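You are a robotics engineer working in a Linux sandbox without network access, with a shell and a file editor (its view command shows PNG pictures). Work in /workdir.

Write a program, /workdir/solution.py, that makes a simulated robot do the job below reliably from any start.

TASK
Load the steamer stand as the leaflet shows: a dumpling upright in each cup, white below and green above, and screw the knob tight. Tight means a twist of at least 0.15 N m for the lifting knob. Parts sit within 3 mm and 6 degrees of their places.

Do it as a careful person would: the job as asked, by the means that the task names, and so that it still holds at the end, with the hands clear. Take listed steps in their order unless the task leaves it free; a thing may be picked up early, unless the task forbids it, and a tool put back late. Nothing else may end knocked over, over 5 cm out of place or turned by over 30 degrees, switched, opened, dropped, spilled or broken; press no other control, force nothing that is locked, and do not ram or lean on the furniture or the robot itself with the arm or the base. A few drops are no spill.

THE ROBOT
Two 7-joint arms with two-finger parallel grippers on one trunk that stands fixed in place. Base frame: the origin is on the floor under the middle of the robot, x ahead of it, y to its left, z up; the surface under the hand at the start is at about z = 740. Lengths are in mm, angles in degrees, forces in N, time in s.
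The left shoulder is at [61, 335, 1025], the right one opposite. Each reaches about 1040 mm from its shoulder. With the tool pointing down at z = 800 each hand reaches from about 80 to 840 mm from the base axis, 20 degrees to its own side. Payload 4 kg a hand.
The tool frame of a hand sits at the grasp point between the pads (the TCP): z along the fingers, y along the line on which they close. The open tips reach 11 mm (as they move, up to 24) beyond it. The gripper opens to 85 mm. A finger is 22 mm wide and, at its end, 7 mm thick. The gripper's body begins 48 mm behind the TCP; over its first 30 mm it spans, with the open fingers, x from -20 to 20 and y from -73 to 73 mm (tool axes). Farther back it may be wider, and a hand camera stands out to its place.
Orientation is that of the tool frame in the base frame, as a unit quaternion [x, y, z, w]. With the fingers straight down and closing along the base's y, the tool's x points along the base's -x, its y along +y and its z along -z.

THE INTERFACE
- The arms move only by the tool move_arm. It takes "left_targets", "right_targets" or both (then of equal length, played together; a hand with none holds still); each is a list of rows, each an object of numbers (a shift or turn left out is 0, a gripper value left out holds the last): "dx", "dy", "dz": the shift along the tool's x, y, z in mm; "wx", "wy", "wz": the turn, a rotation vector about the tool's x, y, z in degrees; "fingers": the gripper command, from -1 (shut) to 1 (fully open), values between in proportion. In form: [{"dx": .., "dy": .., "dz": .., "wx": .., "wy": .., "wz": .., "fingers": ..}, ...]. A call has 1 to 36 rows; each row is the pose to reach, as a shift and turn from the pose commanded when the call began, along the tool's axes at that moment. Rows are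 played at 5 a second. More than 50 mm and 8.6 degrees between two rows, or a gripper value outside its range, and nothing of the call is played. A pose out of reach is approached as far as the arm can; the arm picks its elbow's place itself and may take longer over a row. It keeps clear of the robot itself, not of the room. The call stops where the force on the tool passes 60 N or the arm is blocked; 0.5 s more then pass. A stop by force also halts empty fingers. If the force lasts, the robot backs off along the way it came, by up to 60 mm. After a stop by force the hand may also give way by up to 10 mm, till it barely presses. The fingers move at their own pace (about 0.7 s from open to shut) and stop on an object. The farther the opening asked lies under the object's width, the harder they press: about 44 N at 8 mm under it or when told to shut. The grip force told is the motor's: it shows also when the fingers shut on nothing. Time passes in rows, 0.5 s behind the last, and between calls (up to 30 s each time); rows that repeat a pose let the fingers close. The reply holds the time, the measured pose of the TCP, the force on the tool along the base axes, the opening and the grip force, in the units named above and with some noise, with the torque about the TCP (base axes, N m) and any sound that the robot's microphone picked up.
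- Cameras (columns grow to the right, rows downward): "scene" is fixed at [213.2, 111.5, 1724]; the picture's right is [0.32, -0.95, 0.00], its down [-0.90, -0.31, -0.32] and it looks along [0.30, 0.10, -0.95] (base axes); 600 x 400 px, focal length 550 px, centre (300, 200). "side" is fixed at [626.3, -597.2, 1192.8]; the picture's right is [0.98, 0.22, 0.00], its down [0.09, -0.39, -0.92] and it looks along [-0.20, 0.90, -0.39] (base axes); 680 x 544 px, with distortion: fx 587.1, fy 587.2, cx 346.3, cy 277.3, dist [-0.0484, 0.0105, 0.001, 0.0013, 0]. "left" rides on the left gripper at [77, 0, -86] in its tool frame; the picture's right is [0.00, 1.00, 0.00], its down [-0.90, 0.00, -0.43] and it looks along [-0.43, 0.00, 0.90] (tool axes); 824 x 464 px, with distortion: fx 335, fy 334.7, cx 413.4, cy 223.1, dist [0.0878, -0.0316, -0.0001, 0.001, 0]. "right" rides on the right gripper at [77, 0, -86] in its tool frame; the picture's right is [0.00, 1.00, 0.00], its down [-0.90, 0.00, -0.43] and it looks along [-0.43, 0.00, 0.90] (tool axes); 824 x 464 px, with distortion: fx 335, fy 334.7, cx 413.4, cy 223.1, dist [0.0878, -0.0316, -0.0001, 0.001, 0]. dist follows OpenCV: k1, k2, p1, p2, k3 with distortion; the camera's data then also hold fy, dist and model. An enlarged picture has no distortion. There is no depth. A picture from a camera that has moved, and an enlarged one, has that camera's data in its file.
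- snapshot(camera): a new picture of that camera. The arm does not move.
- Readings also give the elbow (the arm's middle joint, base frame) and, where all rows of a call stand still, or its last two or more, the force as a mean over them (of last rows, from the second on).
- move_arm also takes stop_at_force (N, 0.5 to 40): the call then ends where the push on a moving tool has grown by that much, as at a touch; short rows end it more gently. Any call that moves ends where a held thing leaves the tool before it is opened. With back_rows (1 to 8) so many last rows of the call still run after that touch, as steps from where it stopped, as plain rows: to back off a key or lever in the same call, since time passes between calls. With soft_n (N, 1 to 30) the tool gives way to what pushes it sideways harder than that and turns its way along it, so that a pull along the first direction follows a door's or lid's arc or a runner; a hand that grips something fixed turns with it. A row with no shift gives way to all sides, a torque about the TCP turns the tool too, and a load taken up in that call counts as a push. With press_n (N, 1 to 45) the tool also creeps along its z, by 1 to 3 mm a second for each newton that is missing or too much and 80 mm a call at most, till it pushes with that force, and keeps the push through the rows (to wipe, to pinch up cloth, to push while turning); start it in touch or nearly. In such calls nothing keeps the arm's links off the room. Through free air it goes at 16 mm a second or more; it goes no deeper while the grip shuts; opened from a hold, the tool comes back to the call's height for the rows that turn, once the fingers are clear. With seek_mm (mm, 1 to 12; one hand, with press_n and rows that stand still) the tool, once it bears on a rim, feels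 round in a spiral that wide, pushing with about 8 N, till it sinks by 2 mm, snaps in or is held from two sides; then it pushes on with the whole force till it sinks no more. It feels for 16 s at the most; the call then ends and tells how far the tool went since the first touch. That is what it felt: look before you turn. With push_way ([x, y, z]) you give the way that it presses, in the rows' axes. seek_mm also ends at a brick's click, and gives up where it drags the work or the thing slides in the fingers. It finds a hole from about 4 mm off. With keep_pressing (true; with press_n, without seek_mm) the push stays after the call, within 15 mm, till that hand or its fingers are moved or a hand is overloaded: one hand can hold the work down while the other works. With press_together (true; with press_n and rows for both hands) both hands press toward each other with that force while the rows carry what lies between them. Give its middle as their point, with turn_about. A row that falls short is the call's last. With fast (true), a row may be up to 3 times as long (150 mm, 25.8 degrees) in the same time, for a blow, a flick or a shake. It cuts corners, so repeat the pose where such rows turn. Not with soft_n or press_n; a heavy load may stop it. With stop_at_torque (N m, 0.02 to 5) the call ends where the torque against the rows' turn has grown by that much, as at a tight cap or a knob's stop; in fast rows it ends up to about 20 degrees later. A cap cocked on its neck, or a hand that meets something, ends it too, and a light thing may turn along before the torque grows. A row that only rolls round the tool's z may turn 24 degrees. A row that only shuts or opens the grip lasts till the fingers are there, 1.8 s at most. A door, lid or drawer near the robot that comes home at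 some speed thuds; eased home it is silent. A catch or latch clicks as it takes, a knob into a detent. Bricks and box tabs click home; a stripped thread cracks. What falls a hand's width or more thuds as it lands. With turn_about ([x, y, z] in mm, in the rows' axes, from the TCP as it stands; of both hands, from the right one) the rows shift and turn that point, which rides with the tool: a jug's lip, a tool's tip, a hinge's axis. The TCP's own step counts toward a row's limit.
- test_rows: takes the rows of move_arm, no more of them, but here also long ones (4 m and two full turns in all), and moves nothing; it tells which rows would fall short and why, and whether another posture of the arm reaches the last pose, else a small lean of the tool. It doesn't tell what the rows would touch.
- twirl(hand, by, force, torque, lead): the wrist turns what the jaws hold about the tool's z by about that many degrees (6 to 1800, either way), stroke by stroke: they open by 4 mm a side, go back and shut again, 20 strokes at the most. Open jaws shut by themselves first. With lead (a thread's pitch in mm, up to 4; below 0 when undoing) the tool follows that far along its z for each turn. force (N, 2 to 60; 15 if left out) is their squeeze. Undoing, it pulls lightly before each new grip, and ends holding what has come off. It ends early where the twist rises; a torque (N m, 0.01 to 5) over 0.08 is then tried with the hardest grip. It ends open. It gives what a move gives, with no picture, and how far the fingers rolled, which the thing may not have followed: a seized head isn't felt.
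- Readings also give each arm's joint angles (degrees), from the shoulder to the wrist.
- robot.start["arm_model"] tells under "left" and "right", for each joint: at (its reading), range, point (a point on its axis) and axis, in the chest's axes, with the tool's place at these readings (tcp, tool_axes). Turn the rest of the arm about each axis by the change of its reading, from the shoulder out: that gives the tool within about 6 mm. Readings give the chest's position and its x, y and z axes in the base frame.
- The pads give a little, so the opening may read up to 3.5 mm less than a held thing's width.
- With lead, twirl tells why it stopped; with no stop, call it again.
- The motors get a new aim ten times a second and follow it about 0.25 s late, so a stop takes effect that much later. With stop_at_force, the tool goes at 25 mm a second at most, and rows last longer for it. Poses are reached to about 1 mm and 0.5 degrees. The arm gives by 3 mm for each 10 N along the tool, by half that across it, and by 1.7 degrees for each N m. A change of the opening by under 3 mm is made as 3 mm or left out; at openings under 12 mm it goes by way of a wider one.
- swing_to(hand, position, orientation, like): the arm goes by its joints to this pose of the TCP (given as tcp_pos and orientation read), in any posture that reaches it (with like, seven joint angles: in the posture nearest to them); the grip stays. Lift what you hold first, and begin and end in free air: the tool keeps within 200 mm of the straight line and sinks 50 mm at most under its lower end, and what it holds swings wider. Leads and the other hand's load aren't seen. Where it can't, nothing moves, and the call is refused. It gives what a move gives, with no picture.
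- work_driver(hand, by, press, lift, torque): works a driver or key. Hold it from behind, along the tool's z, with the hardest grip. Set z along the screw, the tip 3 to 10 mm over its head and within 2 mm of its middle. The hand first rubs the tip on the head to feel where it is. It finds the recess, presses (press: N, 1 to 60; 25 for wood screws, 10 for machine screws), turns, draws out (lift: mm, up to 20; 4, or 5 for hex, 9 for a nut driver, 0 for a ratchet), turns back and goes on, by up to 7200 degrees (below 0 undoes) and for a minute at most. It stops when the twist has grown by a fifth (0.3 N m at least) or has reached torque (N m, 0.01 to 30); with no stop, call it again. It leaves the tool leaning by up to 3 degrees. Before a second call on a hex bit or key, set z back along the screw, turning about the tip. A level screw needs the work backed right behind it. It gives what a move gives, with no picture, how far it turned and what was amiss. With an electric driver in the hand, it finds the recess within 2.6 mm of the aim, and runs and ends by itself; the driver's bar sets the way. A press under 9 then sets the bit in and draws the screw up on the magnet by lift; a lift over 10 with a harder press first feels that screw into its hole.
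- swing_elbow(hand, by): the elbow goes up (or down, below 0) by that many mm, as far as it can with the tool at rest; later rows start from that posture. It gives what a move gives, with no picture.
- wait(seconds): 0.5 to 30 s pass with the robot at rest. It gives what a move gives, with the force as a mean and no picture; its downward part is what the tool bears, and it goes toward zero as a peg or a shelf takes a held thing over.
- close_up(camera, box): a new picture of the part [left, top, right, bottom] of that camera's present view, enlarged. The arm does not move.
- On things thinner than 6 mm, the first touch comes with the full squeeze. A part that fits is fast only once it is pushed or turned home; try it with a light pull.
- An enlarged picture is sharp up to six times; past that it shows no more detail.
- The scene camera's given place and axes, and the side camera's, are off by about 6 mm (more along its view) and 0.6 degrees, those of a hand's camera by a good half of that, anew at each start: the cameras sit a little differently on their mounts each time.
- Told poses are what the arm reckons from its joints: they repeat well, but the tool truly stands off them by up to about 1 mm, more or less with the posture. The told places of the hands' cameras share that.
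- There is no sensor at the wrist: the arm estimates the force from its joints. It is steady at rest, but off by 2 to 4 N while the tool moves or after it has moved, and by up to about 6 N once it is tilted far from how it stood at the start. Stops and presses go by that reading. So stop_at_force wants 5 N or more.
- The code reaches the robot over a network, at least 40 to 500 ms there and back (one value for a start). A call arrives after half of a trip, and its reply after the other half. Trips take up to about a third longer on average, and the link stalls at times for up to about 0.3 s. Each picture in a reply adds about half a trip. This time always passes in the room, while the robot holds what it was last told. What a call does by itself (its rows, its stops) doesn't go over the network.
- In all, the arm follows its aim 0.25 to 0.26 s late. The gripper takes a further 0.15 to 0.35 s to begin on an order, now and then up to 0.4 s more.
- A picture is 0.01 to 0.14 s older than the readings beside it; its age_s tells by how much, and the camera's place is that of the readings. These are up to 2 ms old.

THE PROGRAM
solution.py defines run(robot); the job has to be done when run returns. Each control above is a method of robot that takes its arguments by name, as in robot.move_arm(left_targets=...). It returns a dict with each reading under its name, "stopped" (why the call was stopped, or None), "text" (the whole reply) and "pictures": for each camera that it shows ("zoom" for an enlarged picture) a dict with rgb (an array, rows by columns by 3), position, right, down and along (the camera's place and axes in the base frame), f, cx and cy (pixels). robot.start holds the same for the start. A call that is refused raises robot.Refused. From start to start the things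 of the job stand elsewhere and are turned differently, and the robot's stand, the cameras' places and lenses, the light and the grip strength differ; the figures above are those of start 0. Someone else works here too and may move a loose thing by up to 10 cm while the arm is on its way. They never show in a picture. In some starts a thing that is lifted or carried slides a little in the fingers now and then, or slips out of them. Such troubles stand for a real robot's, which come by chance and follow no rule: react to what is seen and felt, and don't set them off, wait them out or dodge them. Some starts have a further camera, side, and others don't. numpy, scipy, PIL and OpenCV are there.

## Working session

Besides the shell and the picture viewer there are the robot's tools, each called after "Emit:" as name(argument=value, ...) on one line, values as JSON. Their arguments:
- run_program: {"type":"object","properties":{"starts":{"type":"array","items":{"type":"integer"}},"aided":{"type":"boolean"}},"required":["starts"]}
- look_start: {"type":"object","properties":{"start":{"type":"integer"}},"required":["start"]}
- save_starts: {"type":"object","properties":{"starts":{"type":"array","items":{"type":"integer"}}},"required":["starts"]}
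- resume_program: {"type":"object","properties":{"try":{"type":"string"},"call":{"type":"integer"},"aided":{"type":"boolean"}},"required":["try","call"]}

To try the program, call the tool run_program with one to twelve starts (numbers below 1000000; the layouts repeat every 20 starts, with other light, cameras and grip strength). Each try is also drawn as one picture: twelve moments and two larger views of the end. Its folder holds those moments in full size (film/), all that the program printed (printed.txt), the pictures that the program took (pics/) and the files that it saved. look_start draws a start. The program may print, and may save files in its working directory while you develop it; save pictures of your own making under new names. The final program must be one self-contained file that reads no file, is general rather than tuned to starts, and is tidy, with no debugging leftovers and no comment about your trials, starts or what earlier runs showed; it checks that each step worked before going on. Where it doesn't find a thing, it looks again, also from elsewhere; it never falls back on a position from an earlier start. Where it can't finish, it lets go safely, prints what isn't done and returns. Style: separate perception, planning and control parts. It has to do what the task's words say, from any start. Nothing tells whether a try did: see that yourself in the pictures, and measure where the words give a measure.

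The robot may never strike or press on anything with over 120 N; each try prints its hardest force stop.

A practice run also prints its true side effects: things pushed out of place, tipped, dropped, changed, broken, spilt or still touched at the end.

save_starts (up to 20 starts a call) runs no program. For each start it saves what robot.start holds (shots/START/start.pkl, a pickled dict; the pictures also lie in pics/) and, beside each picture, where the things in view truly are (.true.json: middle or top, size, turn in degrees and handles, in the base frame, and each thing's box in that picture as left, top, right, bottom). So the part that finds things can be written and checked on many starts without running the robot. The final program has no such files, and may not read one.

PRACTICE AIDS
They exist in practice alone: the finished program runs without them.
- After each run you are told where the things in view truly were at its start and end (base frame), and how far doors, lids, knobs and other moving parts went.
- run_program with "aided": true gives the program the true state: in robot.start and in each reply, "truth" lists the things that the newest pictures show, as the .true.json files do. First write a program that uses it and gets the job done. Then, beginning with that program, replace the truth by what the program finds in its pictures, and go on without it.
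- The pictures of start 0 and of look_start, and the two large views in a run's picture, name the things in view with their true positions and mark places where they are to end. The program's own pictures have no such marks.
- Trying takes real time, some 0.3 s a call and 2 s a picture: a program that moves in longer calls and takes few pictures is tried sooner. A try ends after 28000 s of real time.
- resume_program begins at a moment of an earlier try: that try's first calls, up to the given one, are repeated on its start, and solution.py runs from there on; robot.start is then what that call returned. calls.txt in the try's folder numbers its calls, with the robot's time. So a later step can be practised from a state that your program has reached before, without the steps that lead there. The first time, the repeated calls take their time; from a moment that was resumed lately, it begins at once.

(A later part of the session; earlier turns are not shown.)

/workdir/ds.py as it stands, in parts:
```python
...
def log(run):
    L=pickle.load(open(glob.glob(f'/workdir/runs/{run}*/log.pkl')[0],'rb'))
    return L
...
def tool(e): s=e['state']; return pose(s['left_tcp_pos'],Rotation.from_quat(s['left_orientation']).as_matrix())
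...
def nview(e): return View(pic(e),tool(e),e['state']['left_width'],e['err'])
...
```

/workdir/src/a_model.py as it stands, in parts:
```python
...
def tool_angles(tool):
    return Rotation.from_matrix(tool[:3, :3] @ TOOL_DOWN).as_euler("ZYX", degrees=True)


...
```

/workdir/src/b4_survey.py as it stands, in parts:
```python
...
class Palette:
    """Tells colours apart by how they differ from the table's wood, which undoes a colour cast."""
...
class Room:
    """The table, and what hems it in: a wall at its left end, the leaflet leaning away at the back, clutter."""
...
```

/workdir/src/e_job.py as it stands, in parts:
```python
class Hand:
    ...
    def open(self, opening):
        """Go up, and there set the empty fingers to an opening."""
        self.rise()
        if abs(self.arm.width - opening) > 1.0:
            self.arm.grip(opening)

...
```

```bash
cd /workdir; sed -n 330,640p src/e_job.py
```

```text
        found = pose((*found[:2, 3], mark.pose[2, 3]), turn(bearing(found[:3, 0]) * UP))
        world.move_stand(found @ np.linalg.inv(pose(mark.pose[:3, 3], turn(bearing(mark.pose[:3, 0]) * UP))))

    @staticmethod
    def sight_in_cup(view, cup):
        fit = search_dumpling(view, pose(cup), grid(LEVEL, 8.0, 0.5))
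        return fit.pose if fit.support > DUMPLING_SUPPORT else None

    def seat(self, kind, views):
        """The pose of a part in or near the next place of its kind, from as many views as it takes to be sure."""
        sightings, mean = [], None
        for view in views:
            if kind is not PLATE:
                self.check_stand(view)
            place = self.world.place_for(kind)
            if kind in DUMPLINGS:
                found = self.sight_in_cup(view, place)
            else:
                found = self.sight(Part(kind, pose(place)), SURE_SUPPORT if kind is KNOB else SEATED_SUPPORT,
                                   view if kind is PLATE else None)
            if found is not None:
                sightings.append(found[:3, 3])
                mean = pose(np.mean(sightings, axis=0), found[:3, :3])
                if self.plan.in_place(kind, mean):
                    break
        return mean

    def inspect(self, part):
        """See that a part sits in its place; a doubt is settled from other sides."""
        self.hand.rise()
        here = [self.eye.look()] if apart(self.hand.arm.pose, part.pose) < PLATE.radius + 20.0 else []
        found = self.seat(part.kind, itertools.chain(here, self.views(part.middle, self.SECOND_VIEWS)))
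        if found is None:
            self.world.lose(part)
            raise Astray(f"the {part.kind.name} is not in its place")
        part.pose = found
        if not self.plan.in_place(part.kind, found):
            raise Mishap(f"the {part.kind.name} sits off its place")

    def check_cups(self):
        """See that the top plate's dumplings are still in their cups; any that is not counts as lost."""
        world = self.world
        doubtful = [number for number, cup in enumerate(world.cups) if world.in_cup(cup)]

        def sits(view, cup):
            found = self.sight_in_cup(view, cup)
            return found is not None and apart(found, pose(cup)) < PLACE_TOLERANCE

        if doubtful:
            self.hand.open(FULL_OPENING)
            for view in self.views(world.top_plate.middle, self.SECOND_VIEWS + self.SEARCH_VIEWS[:1]):
                self.check_stand(view)
                doubtful = [number for number in doubtful if not sits(view, world.cups[number])]
                if not doubtful:
                    break
        for number in doubtful:
            world.lose(world.in_cup(world.cups[number]))

    def knob_height(self, knob):
        views = list(self.views(knob.middle, self.SECOND_VIEWS))
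        if not views:
            raise Mishap("the knob is not to be seen")
        knob.pose = measure_height(views, KNOB, pose(self.world.stack_top))
        return knob.pose[2, 3] - self.world.stack_top[2]


# =============================================================================
# The job
# =============================================================================


class Job:
    """The leaflet's steps, each looked over before the next begins."""

    ATTEMPTS, VAIN_HUNTS = 10, 3
    STROKE, TIGHTENING_TORQUE = 150.0, 0.24

    def __init__(self, robot):
        self.arm, self.idle_arm = Arm(robot, "left"), Arm(robot, "right")
        eye = Eye(robot, self.arm)
        palette = Palette(eye.first)
        self.world = World(Room([eye.first], palette))
        self.plan = Planner(self.world, self.arm.linkage)
        self.hand = Hand(self.arm, eye, self.plan)
        self.scout = Scout(self.hand, palette)
        self.up_to_date, self.tight, self.vain_hunts = True, False, 0

    def run(self):
        self.park_idle_arm()
        self.insist(self.scout.survey)
        for _ in range(2 * len(STEPS)):
            if self.world.remaining:
                self.insist(self.fit_next)
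            elif not self.tight:
                self.insist(self.tighten)
            else:
                return
        raise Failure("the parts do not stay in their places")

    def insist(self, step):
        """Try a step till it works, for so many attempts."""
        self.plan.failed.clear()
        for attempt in range(self.ATTEMPTS):
            try:
                return step(attempt)
            except Mishap as mishap:
                self.up_to_date &= not isinstance(mishap, Astray)
                print(f"Trouble: {mishap}.")
        raise Failure("a step would not work")

    def give_up(self, reason):
        """Put down what the hand holds, clear the hand, and tell what is left to do."""
        for _ in range(2):
            with contextlib.suppress(Mishap):
                if self.hand.load is not None:
                    self.set_aside()
                self.hand.rise()
        undone = [f"fit the {kind.name}" for kind in self.world.remaining] + ["tighten the knob"] * (not self.tight)
        print(f"Stopped, as {reason}. Not done: {', '.join(undone)}.")

    def park_idle_arm(self):
        """Swing the other hand out to its own side, where it is in the way of nothing."""
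        tool, shoulder = self.idle_arm.pose, self.idle_arm.linkage.shoulder
        swing = -15.0 - bearing(tool[:3, 3] - shoulder)
        parked = tool_pose(shoulder + 430.0 * heading(-15.0) + 50.0 * UP, tool_angles(tool)[0] + swing)
        joints = self.idle_arm.linkage.posture(parked)
        if swing < -10.0 and joints is not None:
            self.idle_arm.swing(parked, joints)

    # ----- One part -----

    def fit_next(self, attempt):
        hand, world = self.hand, self.world
        if hand.load is not None:
            hand.load.setbacks += 1
            if hand.load.setbacks > 2 or not hand.load.grasp.proper or not self.up_to_date:
                self.set_aside()
        part = self.choose(attempt) if hand.load is None else hand.load.part
        if hand.load is None:
            self.fetch(part)
        if hand.load is not None:
            if part.kind in DUMPLINGS:
                self.set_in_cup()
            else:
                self.thread()
            hand.release()
            part.pose = at_height(part.pose, world.place_for(part.kind)[2])
        self.scout.inspect(part)
        world.loose.remove(part)
        world.fitted.append(part)
        print(f"The {part.kind.name} is in place.")
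        if part.kind is LONG_SLEEVE:
            with contextlib.suppress(Mishap):
                self.scout.check_cups()

    def choose(self, attempt):
        """The part to fit next: one that is on the stand already, the left plate, or the nearest that is handy."""
        world = self.world
        if not self.up_to_date or all(part.kind is not world.remaining[0] for part in world.loose):
            self.scout.restock(attempt)
            self.up_to_date = True
        kind, post = world.remaining[0], world.stand.pose
        parts = sorted((part for part in world.loose if part.kind is kind), key=lambda part: apart(part.pose, post))
        if not parts:
            self.vain_hunts += 1
            raise (Mishap if self.vain_hunts < self.VAIN_HUNTS else Failure)(f"no {kind.name} is to be found")
        place = pose(world.place_for(kind))
        on_stand = [part for part in parts if apart(part.pose, post) < PLATE.radius and part.middle[2] > place[2, 3]]
        if on_stand:
            return min(on_stand, key=lambda part: apart(part.pose, place))
        if kind is PLATE:
            return max(parts, key=lambda part: part.pose[1, 3])
        return next((part for part in parts if len(parts) > 1 and self.plan.grasp(part)), parts[0])

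    def fetch(self, part):
        """Take a part, unless it is in its place; one that lies or is hemmed in is first stood on a spare spot."""
        for _ in range(6):
            if self.plan.in_place(part.kind, part.pose):
                return
            grasp, motion = self.plan.grasp(part), None
            if grasp is not None:
                self.hand.open(grasp.opening)
                self.hand.go(grasp.tool)
                motion = self.scout.follow(part, SURE_SUPPORT)
            if motion is None:
                self.scout.examine(part)
                if not self.plan.in_place(part.kind, part.pose):
                    self.take(part, self.plan.grasp(part) or self.plan.salvage(part), watchful=False)
            elif difference(grasp.tool, motion @ grasp.tool)[0] < 5.0:
                self.take(part, replace(grasp, tool=motion @ grasp.tool), watchful=True)
            if self.hand.load is not None:
                if self.hand.load.grasp.proper:
                    return
                self.set_aside()
        raise Mishap(f"the {part.kind.name} does not come to stand")

    def take(self, part, grasp, watchful):
        """Come down to a part, if need be with a look at it on the way and one at the end, and lift it."""
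        hand, tool, slack = self.hand, grasp.tool, 3.5 if grasp.proper else 6.0
        self.plan.failed.append(tool)
        entry = tool if grasp.slide is None else shifted(tool, -grasp.slide)
        hand.open(grasp.opening)
        hand.go(entry)
        hover = part.surface[:, 2].max() + 10.0 - carry(tool, hand.body)[:, 2].min()
        for lift in (hover * UP, 0.0 * UP) if watchful else ():
            hand.lower(shifted(tool, lift))
            if self.plan.in_sight(self.arm.pose, part.middle, self.world.obstacles(but=part)):
                motion = self.scout.follow(part, LEAST_SUPPORT)
                if motion is None:
                    raise Astray(f"the {part.kind.name} is not where it was")
                tool = motion @ tool
                if difference(self.arm.pose, shifted(tool, lift))[0] > 1.2:
                    hand.lower(shifted(tool, lift))
        if not watchful:
            hand.lower(entry, slack)
        if grasp.slide is not None:
            hand.slide_in(tool, slack)
        hand.close_on(part, grasp)
        hand.rise()
        hand.check_load()
        self.plan.failed.pop()

    def set_aside(self):
        """Set the load down on a spare spot of the table, upright if the hand can turn it so."""
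        hand = self.hand
        tool = self.plan.resting(hand.load, self.arm.pose)
        self.plan.failed.append(tool)
        hand.go(tool)
        self.plan.failed.pop()
        hand.lower(shifted(tool, -1.5 * (hand.load.part.kind not in DUMPLINGS) * UP), slack=math.inf)
        hand.release()
        hand.rise()

    def bring_over(self):
        """Bring the load over its place, both freshly measured; give the pose that the load is to have there."""
        hand, kind = self.hand, self.hand.load.part.kind
        for _ in range(3):
            goal = self.plan.setting(hand.load, self.world.place_for(kind))
            tool = self.plan.raised(goal @ np.linalg.inv(hand.load.held), hand.body)
            self.scout.check_stand(hand.look_from(self.plan.peek(tool, hand.body) if kind is PLATE else tool))
            place = self.world.place_for(kind)
            if np.linalg.norm(place - goal[:3, 3]) > 6.0:
                continue
            if kind is PLATE:
                goal = min(self.plan.plate_goals(place), key=lambda other: difference(other, goal)[1])
                hand.go(goal @ np.linalg.inv(hand.load.held))
            hand.check_load()
            if kind is not PLATE:
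                goal = pose(place, levelling(hand.load_pose[:3, 2]) @ hand.load_pose[:3, :3])
            if difference(hand.load_pose, goal)[1] < 6.0:
                return goal
        raise Mishap(f"the {kind.name} does not keep still over its place")

    def set_in_cup(self):
        hand, goal = self.hand, self.bring_over()
        tool = goal @ np.linalg.inv(hand.load.held)
        fingertips = carry(tool, hand_points(hand.load.part.kind.width))[:, 2].min()
        tool = shifted(tool, max(0.7, self.world.top_plate.pose[2, 3] + FLOOR_HEIGHT + 1.0 - fingertips) * UP)
        hand.go(tool)
        hand.lower(tool)

    def thread(self):
        """Lower the load over the post, as far as its seat or as the hand can follow."""
        hand, goal = self.hand, self.bring_over()
        kind, tip = hand.load.part.kind, self.world.post_top
        seated = goal @ np.linalg.inv(hand.load.held)
        end = self.plan.lowest_on_post(shifted(seated, -1.5 * UP), kind)
        hand.go(seated)
        hand.lower(shifted(seated, (tip + 5.0 - goal[2, 3]) * UP))
        if kind is PLATE:
            hand.feel(shifted(seated, (tip - 14.0 - goal[2, 3]) * UP), 3.0, 9.0)
            hand.check_load()
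            if hand.load_pose[2, 3] > tip - 4.0 or apart(hand.load_pose, goal) > 3.0:
                raise Mishap("the plate has missed the post")
        for force in (6.0, 6.0, 9.0):
            left = hand.feel(at_height(self.arm.pose, end[2, 3]), 3.0, force)
            if hand.load_pose[2, 3] > tip - 3.5:
                self.arm.seek(8.0, 4.0)
            elif left < 4.0:
                break
        if hand.load_pose[2, 3] > tip - 3.5:
            raise Mishap(f"the {kind.name} does not go over the post")

    # ----- The knob -----

    def tighten(self, attempt):
        """Screw the knob down, stroke by stroke, till it takes the torque; then see that it is down."""
        hand, knob = self.hand, next(part for part in self.world.fitted if part.kind is KNOB)
        hand.open(KNOB.opening)
        self.scout.check_stand(hand.look_from(self.plan.knob_pinch(knob)))
        start = self.plan.knob_pinch(knob)
        hand.go(start)
        hand.lower(start)
        for _ in range(math.ceil(1.15 * 360.0 * THREAD_LENGTH / THREAD_PITCH / self.STROKE)):
            stopped = self.arm.twirl(self.STROKE, self.TIGHTENING_TORQUE)
            if stopped:
                break
            hand.move(pose(self.arm.pose[:3, 3], start[:3, :3]))
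        if self.scout.knob_height(knob) > PLACE_TOLERANCE or "torque" not in (stopped or ""):
            raise Mishap("the knob is not tight")
        self.scout.check_cups()
        self.tight = True
        print("The knob is tight.")


def run(robot):
    job = Job(robot)
    try:
        job.run()
    except Failure as failure:
        job.give_up(failure)
```

```bash
cd /workdir; cat src/b4_survey.py src/b3b_fallen.py src/b3_pleats.py
```

```text
# ----- Close measurements of a part whose place is roughly known -------------

LEAST_SUPPORT, SEATED_SUPPORT, FALLEN_SUPPORT, DUMPLING_SUPPORT, SURE_SUPPORT = 0.38, 0.43, 0.53, 0.58, 0.6


def slid_to(view, kind, where, floor):
    """A pose that looks the same in a view but stands at another height."""
    ray = carry(where, kind.height / 2 * UP) - view.position
    return shifted(where, ray * (floor - where[2, 3]) / ray[2])


def measure_standing(view, kind, guess, floors=()):
    """A part that stands near a guess, at the same height or at that of a floor that suits it clearly better."""
    starts = [guess] + [slid_to(view, kind, guess, floor) for floor in floors if abs(floor - guess[2, 3]) > 3.0]
    fits = [fit_outline([view], kind, search_outline([view], kind, start, grid(LEVEL, 8.0)), LEVEL) for start in starts]
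    return max(fits, key=lambda fit: fit.support + 0.08 * (fit is fits[0]))


def measure_height(views, kind, guess):
    """The pose of an upright part that may stand higher or lower than a guess."""
    return fit_outline(views, kind, search_outline(views, kind, guess, grid([UP], 10.0)), np.eye(3)).pose


def measure_held(view, kind, tool, opening, guess):
    """A part between the pads, which may have slid along them or swung about the line on which they close."""
    x, y, z = tool[:3, :3].T
    if kind in DUMPLINGS:
        side = unit(np.cross(y, guess[:3, 2]))
        guess = pose(guess[:3, 3], np.column_stack([side, np.cross(guess[:3, 2], side), guess[:3, 2]]))
        squash = np.diag([1.0, min((opening + 1.7) / (2 * kind.radius), 1.0), 1.0, 1.0])
        fit = search_dumpling(view, guess @ squash, grid([side], 8.0, 0.5))
        return Fit(fit.pose @ np.linalg.inv(squash), fit.support)
    pivot, fits = carry(guess, kind.pinch_height * UP), []
    for swing in (0.0, 8.0, -8.0, 16.0, -16.0, 24.0, -24.0):
        start = pose(pivot, turn(swing * y)) @ pose(-pivot) @ guess
        start = search_outline([view], kind, start, grid([x, z], 9.0))
        fits.append(fit_outline([view], kind, fit_outline([view], kind, start, [x, y, z]).pose, [x, y, z], [y]))
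        if fits[-1].support > 0.65:
            break
    return max(fits, key=lambda fit: fit.support)


# ----- Colours, and the search of the table ----------------------------------

TABLE_CHART = Chart(pose(NOMINAL_TABLE * UP), (100, -450), (950, 800), 3.0)


class Palette:
    """Tells colours apart by how they differ from the table's wood, which undoes a colour cast."""

    def __init__(self, view):
        rgb, shown = TABLE_CHART.flat(view)
        tints = self._tint(rgb[shown])
        tints = tints[np.abs(tints[:, 1]) < 0.2]
        self.reference = np.median(tints[tints[:, 0] > np.percentile(tints[:, 0], 93) - 0.15], axis=0)

    @staticmethod
    def _tint(rgb):
        red, green, blue = np.moveaxis(np.log(rgb + 8.0), -1, 0)
        return np.stack([red - blue, green - (red + blue) / 2], -1)

    def _offsets(self, rgb):
        """Warmth and greenness of colours, as against the wood."""
        return np.moveaxis(self._tint(rgb) - self.reference, -1, 0)

    def wood(self, rgb):
        warmth, greenness = self._offsets(rgb)
        return (np.abs(warmth) < 0.22) & (np.abs(greenness) < 0.09)

    def board(self, rgb):
        return self._offsets(rgb)[0] < -0.65

    def like(self, kind, rgb, view):
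        """Where colours from a view could belong to a kind of part."""
        warmth, greenness = self._offsets(rgb)
        if kind is GREEN:
            return greenness > 0.13
        grey = (warmth < -0.18) & (greenness < 0.13) & ~self.board(rgb)
        sparse = view.rgb[::8, ::8]
        wood = self.wood(sparse)
        light = rgb.mean(-1) / (np.median(sparse[wood].mean(-1)) if wood.mean() > 0.03 else 0.6 * sparse.mean())
        if kind is WHITE:
            return grey & (light > 0.9)
        return grey & (light < 0.9) if kind is KNOB else grey

    def suits(self, part, views):
        """Whether a part is green in some views just if its kind is."""
        points = part.middle + circle(0.0, 6.0, 8)
        green = [self.like(GREEN, view.sample(view.rgb, view.project(points)), view) for view in views]
        return (np.mean(green) > 0.5) == (part.kind is GREEN)


class Room:
    """The table, and what hems it in: a wall at its left end, the leaflet leaning away at the back, clutter."""

    def __init__(self, views, palette):
        wood, board = False, False
        for view in views:
            rgb, shown = TABLE_CHART.flat(view)
            wood = wood | ndimage.binary_opening(shown & palette.wood(rgb) & (rgb.mean(2) > 25), iterations=2)
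            board = board | shown & palette.board(rgb)
        cells = np.argwhere(wood & (wood.sum(1, keepdims=True) > 8))
        places = TABLE_CHART.place(cells)
        self.area, self.wall = (places.min(0), places.max(0)), places[:, 1].max()
        hull = cv2.convexHull(cells[:, ::-1].astype(np.int32))
        top = cv2.fillConvexPoly(np.zeros(wood.shape, np.uint8), hull, 1).astype(bool)
        labels, count = ndimage.label(ndimage.binary_opening(top & ~wood & ~board, iterations=3))
        patches = [TABLE_CHART.place(np.argwhere(labels == n + 1)) for n in range(count)]
        sheet = max(patches, key=lambda patch: len(patch) * (patch[:, 0].max() > self.area[1][0] - 100.0))
        rows = np.unique(sheet[:, 1])
        front = np.array([sheet[sheet[:, 1] == y, 0].min() for y in rows])
        self.leaflet_foot = np.median(front) - 6.0
        self.leaflet_span = rows[front < self.leaflet_foot + 30.0][[0, -1]]
        others = np.vstack([np.zeros((0, 2))] + [patch for patch in patches if patch is not sheet and len(patch) > 400])
        self.covered = np.unique(np.round(others / 20.0), axis=0) * 20.0
        self.clutter = np.zeros((0, 2))
        inland = ndimage.distance_transform_edt(top) * TABLE_CHART.step > 55.0
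        self.spots = TABLE_CHART.place(np.argwhere(inland[::6, ::6]) * 6)

    def explain(self, parts):
        """Count as clutter whatever covers the table and is not one of these parts."""
        unexplained = np.all([np.linalg.norm(self.covered - part.pose[:2, 3], axis=1) > part.kind.radius + 45.0
                              for part in parts], axis=0)
        self.clutter = self.covered[unexplained]

    def on_leaflet(self, point):
        return point[0] > self.leaflet_foot and self.leaflet_span[0] - 60.0 < point[1] < self.leaflet_span[1] + 60.0


def disc(radius):
    size = math.ceil(radius)
    return (np.hypot(*np.mgrid[-size:size + 1, -size:size + 1]) <= radius).astype(np.float32)


def colour_spots(views, palette, kind, height, area):
    """Places at a height where the views show a patch of a kind's colour and size; best first."""
    chart = Chart(pose(height * UP), *area, 2.0)
    votes, weight = 0.0, 1e-6
    for view in views:
        rgb, shown = chart.flat(view)
        steepness = shown * unit(view.position - chart.points)[..., 2] ** 8
        votes, weight = votes + steepness * palette.like(kind, rgb, view), weight + steepness
    share = (votes / weight).astype(np.float32)
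    inner, edge, outer = (disc((kind.radius + more) / chart.step) for more in (-1.0, 3.0, 9.0))
    within, near, far = (cv2.filter2D(share, -1, kernel, borderType=cv2.BORDER_CONSTANT)
                         for kernel in (inner, edge, outer))
    score = within / inner.sum() - (far - near) / (outer.sum() - edge.sum())
    return chart.place(peaks(score, int(kind.radius), 0.2)[:16])


def best_views(views, point, count=2):
    """The views that show a point most nearly from above."""
    showing = [view for view in views if view.shows(view.project(point + circle(0.0, 12.0, 8))).all()]
    return sorted(showing, key=lambda view: -unit(view.position - point)[2])[:count]


def find_standing(views, palette, room, kind, floors):
    """Fits of upright parts of a kind on the table, standing at one of some heights."""
    top = BELLY[2] if kind in DUMPLINGS else kind.height
    fits = []
    for spot in colour_spots(views, palette, kind, floors[0] + top, room.area):
        seen = np.r_[spot, floors[0] + top]
        witnesses = [] if room.on_leaflet(spot) else best_views(views, seen)
        for floor in floors if witnesses else ():
            ray = seen - witnesses[0].position
            guess = pose(seen + ray * (floor - floors[0]) / ray[2] - top * UP)
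            guess = search_outline(witnesses, kind, guess, grid(LEVEL, 7.0))
            fit = fit_outline(witnesses, kind, guess, LEVEL)
            if fit.support > 0.3:
                rise = fit_outline(witnesses, kind, fit.pose, np.eye(3)).pose[2, 3] - floor
                fits.append(Fit(fit.pose, fit.support / (1.0 + (rise / 6.0) ** 2)))
    return fits


def find_plates(views, height, area):
    """Fits of the plates that lie about level at a height within an area."""
    plane, fits = pose((height + FLOOR_HEIGHT) * UP), []
    for view in views:
        low = np.maximum(np.subtract(area[0], PLATE.radius), view.position[:2] - 280.0)
        high = np.minimum(np.add(area[1], PLATE.radius), view.position[:2] + 280.0)
        if np.all(high > low + PLATE.radius):
            fits += [Fit(plate, len(vent_sightings(view, plate)[0]) / len(VENTS))
                     for plate in plates_on(view, Chart(plane, low, high, 0.6))]
    return fits


def take_stock(views, palette, room, table, wanted, known=()):
    """The wanted parts (kinds, with repeats) that the views show on the table, besides some known ones."""
    options = []
    for kind in set(wanted):
        if kind is PLATE:
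            fits = find_plates(views, table, room.area)
        else:
            floors = [table] if kind is STAND else [table + BOARD_HEIGHT, table]
            fits = find_standing(views, palette, room, kind, floors)
        options += [(fit.support, Part(kind, fit.pose)) for fit in fits if fit.support > LEAST_SUPPORT]
    wanted, found = list(wanted), []
    for _, part in sorted(options, key=lambda option: -option[0]):
        if part.kind in wanted and all(apart(part.pose, other.pose) > 0.8 * (part.kind.radius + other.kind.radius)
                                       for other in [*known, *found]):
            wanted.remove(part.kind)
            found.append(part)
    return found


# ----- Parts in any attitude, from several sides ------------------------------

def attitudes(kind):
    """Rotations that lean a part's axis every way, finely enough for its length."""
    step = 22.5 if kind in DUMPLINGS else 15.0
    return [turn(way * UP) @ turn((0.0, lean, 0.0))
            for lean in np.arange(0.0, 91.0 if kind in SLEEVES else 181.0, step)
            for way in np.linspace(0, 360, max(round(360 * math.sin(math.radians(lean)) / step), 1), endpoint=False)]


def centred(kind, middle, rotation):
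    return pose(middle, rotation) @ pose(-kind.height / 2 * UP)


def sweep_outlines(view, kind, poses, shifts):
    """Rough edge evidence in a view for each of some poses about one middle, and for each shift of them."""
    middle = carry(poses[0], kind.height / 2 * UP)
    scale, centre = view.scale(middle), view.project(middle)
    shrink = min(1.2 / scale, 1.0)
    field = edge_field(view.smoothed(middle, 0.8), 0.8 * scale) * view.free[..., None]
    field = cv2.resize(field, None, fx=shrink, fy=shrink, interpolation=cv2.INTER_AREA)
    spots = (view.project(middle + shifts)[None] + 0.5) * shrink - 0.5
    for where in poses:
        outline = Outline(view, kind, where)
        cells = np.round((view.project(carry(where, outline.points)) - centre) * shrink).astype(int)
        half = np.abs(cells).max()
        kernel = np.zeros((2 * half + 1, 2 * half + 1, 2), np.float32)
        np.add.at(kernel, (cells[:, 1] + half, cells[:, 0] + half), doubled(outline.normals) / len(cells))
        match = sum(cv2.filter2D(field[..., n], -1, kernel[..., n], borderType=cv2.BORDER_CONSTANT) for n in (0, 1))
        yield view.sample(match, spots, cv2.BORDER_CONSTANT)[0]


def fit_freely(views, kind, where):
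    """A pose refined in all ways; the pleats of a dumpling add to its support."""
    for _ in range(2):
        fit = fit_outline(views, kind, where, np.eye(3), where[:3, :2].T)
        where = fit.pose
    if kind in DUMPLINGS:
        fit.support += np.mean([pleat_evidence(view, where, np.zeros((1, 3))) for view in views])
    return fit


def search_fallen(views, kind, centre, shifts):
    """The best fit of a part that may lean any way, with its middle near a centre plus one of some shifts."""
    poses, options = [centred(kind, centre, rotation) for rotation in attitudes(kind)], []
    for where, *evidence in zip(poses, *[sweep_outlines(view, kind, poses, shifts) for view in views]):
        total = np.sum(evidence, axis=0)
        options.append((total.max(), shifted(where, shifts[np.argmax(total)])))
    likely = options[:1] + sorted(options[1:], key=lambda option: -option[0])[:10]
    return max((fit_freely(views, kind, where) for _, where in likely), key=lambda fit: fit.support)


# ----- Dumplings, by their pleats as well -------------------------------------

def pleat_model():
    """Points on a dumpling's top, the way that creases run there, and the surface's normals."""
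    outward, level = circle(0.0, 1.0, 36), np.tile(UP, (36, 1))
    rings = [(circle(29.3, 5.2, 36), np.cross(UP, outward), level),
             (circle(30.0, 3.2, 36), outward, level)]
    rings += [(circle(height, radius, 36), unit(outward - 0.9 * UP), unit(0.9 * outward + UP))
              for height, radius in PLEATED_TOP]
    return [np.vstack(values) for values in zip(*rings)]


def pleat_evidence(view, where, shifts):
    """How well a view's creases bear out a dumpling, for each shift of a pose."""
    points, runs, normals = pleat_model()
    points, runs, normals = carry(where, points), runs @ where[:3, :3].T, normals @ where[:3, :3].T
    along = unit(view.project(points + 0.5 * runs) - view.project(points) + 1e-9)
    field = edge_field(view.smoothed(where[:3, 3], 0.35), 0.35 * view.scale(where[:3, 3]), 0.025)
    pixels = view.project(points + shifts[:, None])
    facing = np.clip(3.0 * (normals * unit(view.position - points)).sum(1) - 0.6, 0.0, 1.0) * view.shows(pixels)
    evidence = -(facing * (view.sample(field, pixels) * doubled(along)).sum(2)).sum(1)
    return evidence / (facing.sum(1) + 0.15 * len(points))


def search_dumpling(view, where, shifts):
    """The best of some shifts of a dumpling's pose, by its outline and its pleats together."""
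    evidence = outline_evidence([view], WHITE, where, shifts) + pleat_evidence(view, where, shifts)
    return Fit(shifted(where, shifts[np.argmax(evidence)]), float(evidence.max()))
```

```bash
cd /workdir; cat ds.py; cat t37.py | head -50; cat rep.sh rep2.sh; grep -n "stop:" runs/029_start32/printed.txt | cut -c1-260 | head -30
```

```text
import pickle, cv2, numpy as np, glob
def log(run):
    L=pickle.load(open(glob.glob(f'/workdir/runs/{run}*/log.pkl')[0],'rb'))
    return L
def pic(e):
    p=dict(e['pic']); p['rgb']=cv2.imdecode(p['rgb'],1); return p
def bgr(e): return pic(e)['rgb'][...,::-1].copy()
import os
exec(open('/workdir/src/a_model.py').read())
for f in sorted(glob.glob('/workdir/src/b*.py')): exec(compile(open(f).read(),f,'exec'))
RUNS=['011_start4']+[f'012_start{s}' for s in (0,1,2,3,5,6,7,8)]
NAMES={'steamer stand':STAND,'steamer plate':PLATE,'short sleeve':SHORT_SLEEVE,'long sleeve':LONG_SLEEVE,'lifting knob':KNOB,'white potato dumpling':WHITE,'green potato dumpling':GREEN}
def tool(e): s=e['state']; return pose(s['left_tcp_pos'],Rotation.from_quat(s['left_orientation']).as_matrix())
def view(e,err=np.eye(4)): return View(pic(e),tool(e),e['state']['left_width'],err)
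def tpose(t):
    k=NAMES[t['name']]; z=t['foot_top_z'][0] if t['tilt']==0 else t['centre'][2]-k.height/2
    p=pose([*t['centre'][:2],z],turn(UP*t['yaw'])); return p
def things(e,kind): return [(tpose(t),t) for t in e['truth'] if NAMES.get(t['name']) is kind]
def vec(p): return np.round(np.r_[p[:3,3],Rotation.from_matrix(p[:3,:3]).as_rotvec(degrees=True)],2)
np.set_printoptions(suppress=True,linewidth=200)
def mount(r,L=None):
    f=f'/workdir/cache/{r}.npy'
    if os.path.exists(f): return np.load(f)
    L=L or log(r); E=[e for e in L if e['tag']=='calib']
    tp=min(things(E[0],PLATE),key=lambda p:p[0][1,3])[0]
    S=[(v,*vent_sightings(v,find_plate(v,tp,20))) for v in map(view,E)]
    err=calibrate(S,tp)[0]; os.makedirs('/workdir/cache',exist_ok=True); np.save(f,err); return err
KINDS={k.name:k for k in NAMES.values()}
def draw(v,kind,where,im=None,col=(0,0,255)):
    im=np.ascontiguousarray(v.rgb[...,::-1]).astype(np.uint8) if im is None else im
    o=Outline(v,kind,where)
    for p in v.project(carry(where,o.points)): cv2.circle(im,tuple(int(round(c*16)) for c in p),14,col,-1,cv2.LINE_AA,4)
    return im
def crop(v,im,where,kind,half=35):
    c=v.project(carry(where,kind.height/2*UP)); h=half*v.scale(where[:3,3])
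    M=np.array([[h/160,0,c[0]-h],[0,h/160,c[1]-h]]); return cv2.warpAffine(im,M,(320,320),flags=cv2.WARP_INVERSE_MAP|cv2.INTER_LINEAR)
XY=np.eye(3)[:2]; XYZ=np.eye(3)
def nview(e): return View(pic(e),tool(e),e['state']['left_width'],e['err'])
def bycall(L,n): return [e for e in L if e['call']==n][0]
# offline planner test
import time, pickle, numpy as np, sys
from ds import *
exec(open('/workdir/src/c_plan.py').read())
def setup(run,stage):
    L=log(run); V=[nview(e) for e in L[:5]]; pal=Palette(V[0]); room=Room(V,pal); w=World(room)
    T={(t['name'],tuple(t['centre'])):t for e in L[:5] for t in e['truth'] if t['name'] in NAMES}
    parts=[Part(NAMES[t['name']],tpose(t)) for t in T.values()]
    st=[p for p in parts if p.kind is STAND][0]; w.furnish(st,[p for p in parts if p is not st])
    for k in STEPS[:stage]:
        p=max([p for p in w.loose if p.kind is k],key=lambda p:p.pose[1,3]); p.pose=pose(w.place_for(k)); w.loose.remove(p); w.fitted.append(p)
    s=pickle.load(open('/workdir/shots/0/start.pkl','rb'))
    return w,Planner(w,Linkage(s,'left'))
if __name__=='__main__':
  rng=np.random.default_rng(0)
  for run in ('027_start12','027_start13','027_start14'):
    for stage in (0,2,6,8,12):
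        w,pl=setup(run,stage); k=STEPS[stage]; p=[p for p in w.loose if p.kind is k][0]; home=p.middle.copy()
        t0=time.time(); g=pl.grasp(p); print(run,k.name,'proper',np.round(tool_angles(g.tool)),round(pl.clearance(g.tool,g.opening,w.obstacles(p)),1),pl.in_sight(g.tool,p.middle,w.obstacles(p)),round(time.time()-t0,2),'spots',[(int(s[0]),int(s[1]),int(r)) for s,r in pl.spare_spots(k,w.obstacles(p))][:4])
        for i in range(3):
            while True:
                tl={WHITE:130,GREEN:130,KNOB:79}.get(k,90); p.pose=centred(k,home+rng.uniform(20,60)*heading(rng.uniform(0,360)),turn(rng.uniform(0,360)*UP)@turn((0,tl,0)))
                p.pose=shifted(p.pose,(w.table-p.surface[:,2].min())*UP)
                if ring_gap(p.surface,w.obstacles(p),True)>0 and pl.room_gaps(p.surface).min()>0: break
            t0=time.time()
            try:
                g=pl.salvage(p); t1=time.time(); ld=Load(p,np.linalg.inv(g.tool)@p.pose,g); r=pl.resting(ld,g.tool)
                print('    ',np.round(p.middle),'take',np.round(tool_angles(g.tool)[:2]),'w',round(g.width),'gap',round(pl.clearance(g.tool,g.opening,w.obstacles(p),True),1),g.slide is not None,'put',np.round(r[:3,3]),np.round(tool_angles(r)[:2]),'tilt',round(tilt(r@ld.held)),'gap',round(pl.clearance(r,g.opening,w.obstacles(p))),'t',round(t1-t0,1),round(time.time()-t1,1))
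            except Mishap as m: print('    ',np.round(p.middle),m)
#!/bin/bash
# short report of runs: troubles, stops, end
for d in /workdir/runs/$1*; do echo "== $(basename $d)"; grep -v '^\.\.\.' $d/printed.txt | grep -E "Trouble|Not done|END|Traceback|Error|thud|crack|height|  truth|held thing" | cut -c1-${2:-170} | sed 's/stopped in row [0-9]* (left hand): //; s/stopped (left hand): //; s/the held thing left the tool[^|]*/LEFT /'; done
#!/bin/bash
# recovery report
for d in /workdir/runs/$1*; do echo "== $(basename $d)"; grep -E "Trouble|Stopped|END|Traceback|Error|File|DROP|fallen|salvage|resting|watch False|in place|crack" $d/printed.txt | sed 's/ dumpling//; s/^ *//; s/The \(.*\) is in place./+\1/; s/\. / /g; s/  */ /g' | cut -c1-${2:-150} | awk '/^\+/{printf "%s ",$0; n=1; next} {if(n)print ""; n=0; print}'; done
17:   #42 t=103.7 move_arm stop: None | thud | tcp [535.5, 131.4, 903.7] w 30.8 f 0.0 F [0.4, -0.9, 0.4]
108:   #681 t=2590.2 swing_to stop: stopped (left hand): the force on the tool passed its limit at 80 N (t | None | tcp [756.9, 355.3, 896.6] w 84.9 f 0.0 F [2.2, -0.2, 1.3]
```

```bash
cd /workdir; grep -v "^ *$" runs/029_start21/printed.txt | tail -50 | cut -c1-220; tail -30 runs/029_start21/calls.txt | cut -c1-200
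```

```text
     take white dumpling ang [-120.    0.    0.] w 36.2 gap 17.0 slide False watch True
     #167 standing white dumpling sight<follow s=0.81 err [ 0.4 -1.   0.4] tilt 0.0/0
     #170 standing white dumpling sight<follow s=0.76 err [ 0.5 -0.8  0.4] tilt 0.0/0
     #178 held white dumpling s=0.71 w=36.0 f=1.8 slid [0. 0. 0.] 0.0 err [ 0.1 -0.5  1. ] tilt 0.0/0
DROP white dumpling over [469. 247. 900.]
     #185 held white dumpling s=0.02 w=35.5 f=0.0 slid [-2.5  0.  -0. ] 0.0 err [-1.4 16.4 96.2] tilt 0.0/0
Trouble: the white dumpling slipped out of the fingers.
     #197 plate sight<check_stand [0.4 0.2] err [-0.4 -1.2  1.1] tilt 0.1/0
     #199 plate sight<check_stand [0.4 0. ] err [-0.5 -0.9  1.1] tilt 0.1/0
     #199 cup sight_in_cup<sits s=0.93 off [ 0.5 -0.5] err [ 0.3 -0.7  0.3] tilt 0.0/0
     #199 cup sight_in_cup<sits s=0.93 off [ 0.5 -2. ] err [-0.2 -0.7  0.3] tilt 0.0/0
     #199 stock pl[421,53,740,0] wh[584,538,748,0] gr[583,-11,748,0] gr[583,45,748,0] gr[583,101,748,0] gr[583,157,748,0] kn[365,193,748,0] lo[359,250,748,0]
        truth wh[584,539,763,0] wh[467,294,790,143] wh[469,229,790,0] wh[537,298,790,0]
     #205 fallen white dumpling at [443. 260. 795.] 3v s=0.56 -> [465. 288. 798.] err [-1.7 -6.4  8.1] tilt 34.9/143
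     #211 fallen white dumpling at [465. 288. 798.] 3v s=0.61 -> [467. 293. 790.] err [ 0.2 -0.8 -0.1] tilt 147.1/143
     #217 fallen white dumpling at [467. 293. 790.] 3v s=0.62 -> [467. 293. 789.] err [-0.3 -0.8 -0.6] tilt 149.3/143
     salvage white dumpling tilt 149 ang [129.   0.   0.] w 34.9 gap 11.1 slide False
     take white dumpling ang [129.   0.   0.] w 34.9 gap 11.1 slide False watch False
   #228 t=547.1 move_arm stop: stopped in row 3 (left hand): the held thing left the tool; the comman | None | tcp [465.9, 290.1, 831.9] w 34.9 f 0.2 F [-0.7, 0.9, -2.1]
     #229 held white dumpling s=0.31 w=34.9 f=0.2 slid [4.6 0.  1.9] 0.0 err [ 2.6 -5.1 17.4] tilt 149.4/140
     #231 held white dumpling s=0.08 w=34.9 f=0.1 slid [-2.8 -0.  -1.2] 0.0 err [ -1.8   1.2 105. ] tilt 149.3/140
Trouble: the white dumpling slipped out of the fingers.
     #243 plate sight<check_stand [0.4 1.6] err [-0.5 -1.2  1.1] tilt 0.2/0
     #245 plate sight<check_stand [0.4 0. ] err [-0.5 -0.8  0.9] tilt 0.1/0
     #245 cup sight_in_cup<sits s=0.89 off [ 0.5 -0.5] err [ 0.2 -0.6  0.3] tilt 0.0/0
     #245 cup sight_in_cup<sits s=0.91 off [ 0.5 -2. ] err [-0.3 -0.5  0.3] tilt 0.0/0
     #245 stock pl[421,53,741,0] gr[584,102,748,0] wh[584,538,748,0] gr[583,-10,748,0] gr[583,46,748,0] gr[584,158,748,0] lo[359,251,748,0] kn[366,193,748,0]
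        truth wh[584,539,763,0] wh[467,294,790,140] wh[470,228,790,0] wh[536,299,790,0]
     #251 fallen white dumpling at [467. 293. 795.] 3v s=0.64 -> [467. 293. 789.] err [-0.3 -1.  -0.7] tilt 144.8/140
     #257 fallen white dumpling at [467. 293. 789.] 3v s=0.65 -> [467. 293. 789.] err [-0.4 -0.9 -0.5] tilt 144.9/140
     salvage white dumpling tilt 145 ang [90.  0.  0.] w 35.6 gap 3.6 slide False
     take white dumpling ang [90.  0.  0.] w 35.6 gap 3.6 slide False watch False
     #269 held white dumpling s=0.45 w=36.0 f=2.6 slid [0.4 0.  0.3] 0.0 err [-0.4 -0.9  1.1] tilt 144.9/139
     resting [391. 405. 776.] ang [-105.  -18.    0.] tilt 127
     #282 fallen white dumpling at [388. 395. 755.] 3v s=0.70 -> [387. 395. 755.] err [ 0.5 -0.5  0.1] tilt 126.0/123
     salvage white dumpling tilt 126 ang [ 71. -30.  -0.] w 35.4 gap 10.2 slide False
     take white dumpling ang [ 71. -30.  -0.] w 35.4 gap 10.2 slide False watch False
     #296 held white dumpling s=0.72 w=36.4 f=2.5 slid [-0.1 -0.   0.5] 0.0 err [ 0.1  0.  -0.8] tilt 126.2/123
     resting [459. 503. 768.] ang [-90.  56.   0.] tilt 42
Trouble: the white dumpling is not where it was.
Trouble: the camera does not get over the table.
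Trouble: the camera does not get over the table.
Trouble: the camera does not get over the table.
Trouble: the camera does not get over the table.
Trouble: the camera does not get over the table.
Trouble: the camera does not get over the table.
Trouble: the camera does not get over the table.
Stopped, as a step would not work. Not done: fit the white dumpling, fit the white dumpling, fit the long sleeve, fit the plate, fit the green dumpling, fit the green dumpling, fit the green dumpling, fit the green dumpl
END 308 770.7 tight False rolled 0 elbow 448.0 0 wall 609.0 cpu 86
                                                                                                                                                                                                                            
279 695.3 s swing_to
280 695.7 s close_up
281 701.8 s swing_to
282 702.1 s close_up
283 709.9 s move_arm
284 711.3 s wait
285 712.7 s move_arm
286 714.8 s swing_to
287 717.2 s swing_to
288 723.0 s move_arm
289 724.7 s move_arm
290 726.0 s wait
291 727.8 s move_arm
292 729.2 s wait
293 730.4 s move_arm
294 731.8 s wait
295 735.9 s move_arm
296 736.2 s close_up
297 740.0 s move_arm
298 742.8 s move_arm
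299 745.7 s move_arm
300 748.5 s move_arm
301 751.4 s move_arm
302 754.2 s move_arm
303 760.7 s move_arm
304 762.4 s move_arm
305 763.7 s wait
306 767.4 s move_arm
307 769.3 s move_arm
308 770.7 s wait
```

```bash
cd /workdir; sed -n 100,112p runs/029_start32/printed.txt | cut -c1-330; sed -n 676,690p runs/029_start32/calls.txt; ls runs/029_start32 runs/029_start32/film | head -40; python - <<'E'
from ds import *
exec(open('/workdir/src/c_plan.py').read())
L=log('029_start32'); V=[nview(e) for e in L[:5]]; pal=Palette(V[0]); room=Room(V,pal)
print(room.leaflet_foot,room.leaflet_span,room.wall,room.area)
for e in L:
    if 670<e['call']<695: print(e['call'],e['tag'],np.round(tool(e)[:3,3]),np.round(tool_angles(tool(e))),e['state']['left_joint angles'])
E
```

```text
     #615 fallen short sleeve at [ 643. -100.  762.] 3v s=0.31 -> [653. -92. 749.] err [ 118.2 -216.   -11.9] tilt 89.4/4
     #626 fallen short sleeve at [ 565. -230.  762.] 3v s=0.39 -> [ 554. -208.  777.] err [  18.8 -331.7   16.3] tilt 37.7/4
     #634 fallen short sleeve at [ 554. -208.  777.] 3v s=0.41 -> [ 553. -206.  778.] err [  17.8 -330.3   17.1] tilt 36.9/4
     #641 fallen short sleeve at [ 621. -228.  762.] 2v s=0.45 -> [ 587. -240.  779.] err [  52.2 -364.2   17.8] tilt 61.0/4
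     #651 fallen short sleeve at [ 587. -240.  779.] 3v s=0.35 -> [ 594. -231.  788.] err [  59.4 -355.2   26.9] tilt 49.4/4
     #660 fallen short sleeve at [ 455. -232.  762.] 3v s=0.34 -> [ 436. -212.  762.] err [ -98.5 -335.5    1. ] tilt 76.1/4
     #668 fallen short sleeve at [ 363. -230.  762.] 3v s=0.31 -> [ 366. -212.  779.] err [-169.2 -336.3   17.6] tilt 62.3/4
     #676 fallen short sleeve at [307. 500. 762.] 3v s=0.32 -> [311. 497. 748.] err [-224.1  373.1  -12.6] tilt 53.3/4
   #681 t=2590.2 swing_to stop: stopped (left hand): the force on the tool passed its limit at 80 N (t | None | tcp [756.9, 355.3, 896.6] w 84.9 f 0.0 F [2.2, -0.2, 1.3]
     #700 fallen short sleeve at [615. 164. 762.] 3v s=0.28 -> [592. 189. 780.] err [57.5 65.  18.6] tilt 91.5/4
     #707 fallen short sleeve at [591. 221. 762.] 3v s=0.28 -> [578. 211. 777.] err [42.9 86.8 15.9] tilt 71.2/4
     #714 fallen short sleeve at [535. 244. 762.] 3v s=0.28 -> [523. 232. 777.] err [-12.1 108.3  16.1] tilt 89.5/4
     #721 fallen short sleeve at [478. 221. 762.] 3v s=0.33 -> [460. 242. 778.] err [-74.6 117.9  17.2] tilt 79.5/4
676 2572.1 s close_up
677 2578.8 s swing_to
678 2585.2 s swing_to
679 2586.6 s swing_to
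680 2588.6 s swing_to
681 2590.2 s swing_to
682 2593.7 s swing_to
683 2599.7 s swing_to
684 2604.1 s swing_to
685 2604.3 s close_up
686 2608.9 s swing_to
687 2617.2 s swing_to
688 2625.6 s swing_to
689 2627.5 s swing_to
690 2631.0 s swing_to
runs/029_start32:
calls.txt
film
film.png
log.pkl
pics
printed.txt
solution.py

runs/029_start32/film:
00_0s.png
01_75s.png
02_144s.png
03_258s.png
04_435s.png
05_671s.png
06_1046s.png
07_1308s.png
08_1633s.png
09_2027s.png
10_2512s.png
11_2998s.png
646.0 [-63. 357.] 507.0 (array([ 301., -243.]), array([847., 507.]))
673 looks_from<search_small<search<hunt [303. 374. 882.] [-146.  -12.    0.] [-13.3, 15.3, 2.4, 126.1, -5.7, 50.2, -14.3]
676 looks_from<search_small<search<hunt [307. 453. 882.] [ 94. -12.   0.] [-13.0, 10.1, 0.6, 133.8, 19.9, 35.9, 83.1]
685 looks_from<search_small<search<hunt [746. 432. 883.] [ 70. -30.  -0.] [4.0, 54.5, 0.6, 57.6, 32.0, 62.6, 92.9]
691 looks_from<search_small<search<hunt [739. 463. 883.] [ 73. -30.   0.] [1.7, 54.4, 1.1, 57.7, 31.7, 62.9, 92.7]
693 looks_from<search_small<search<hunt [759. 462. 882.] [ 72. -30.   0.] [1.4, 57.4, 0.6, 51.3, 31.1, 65.6, 94.9]
```

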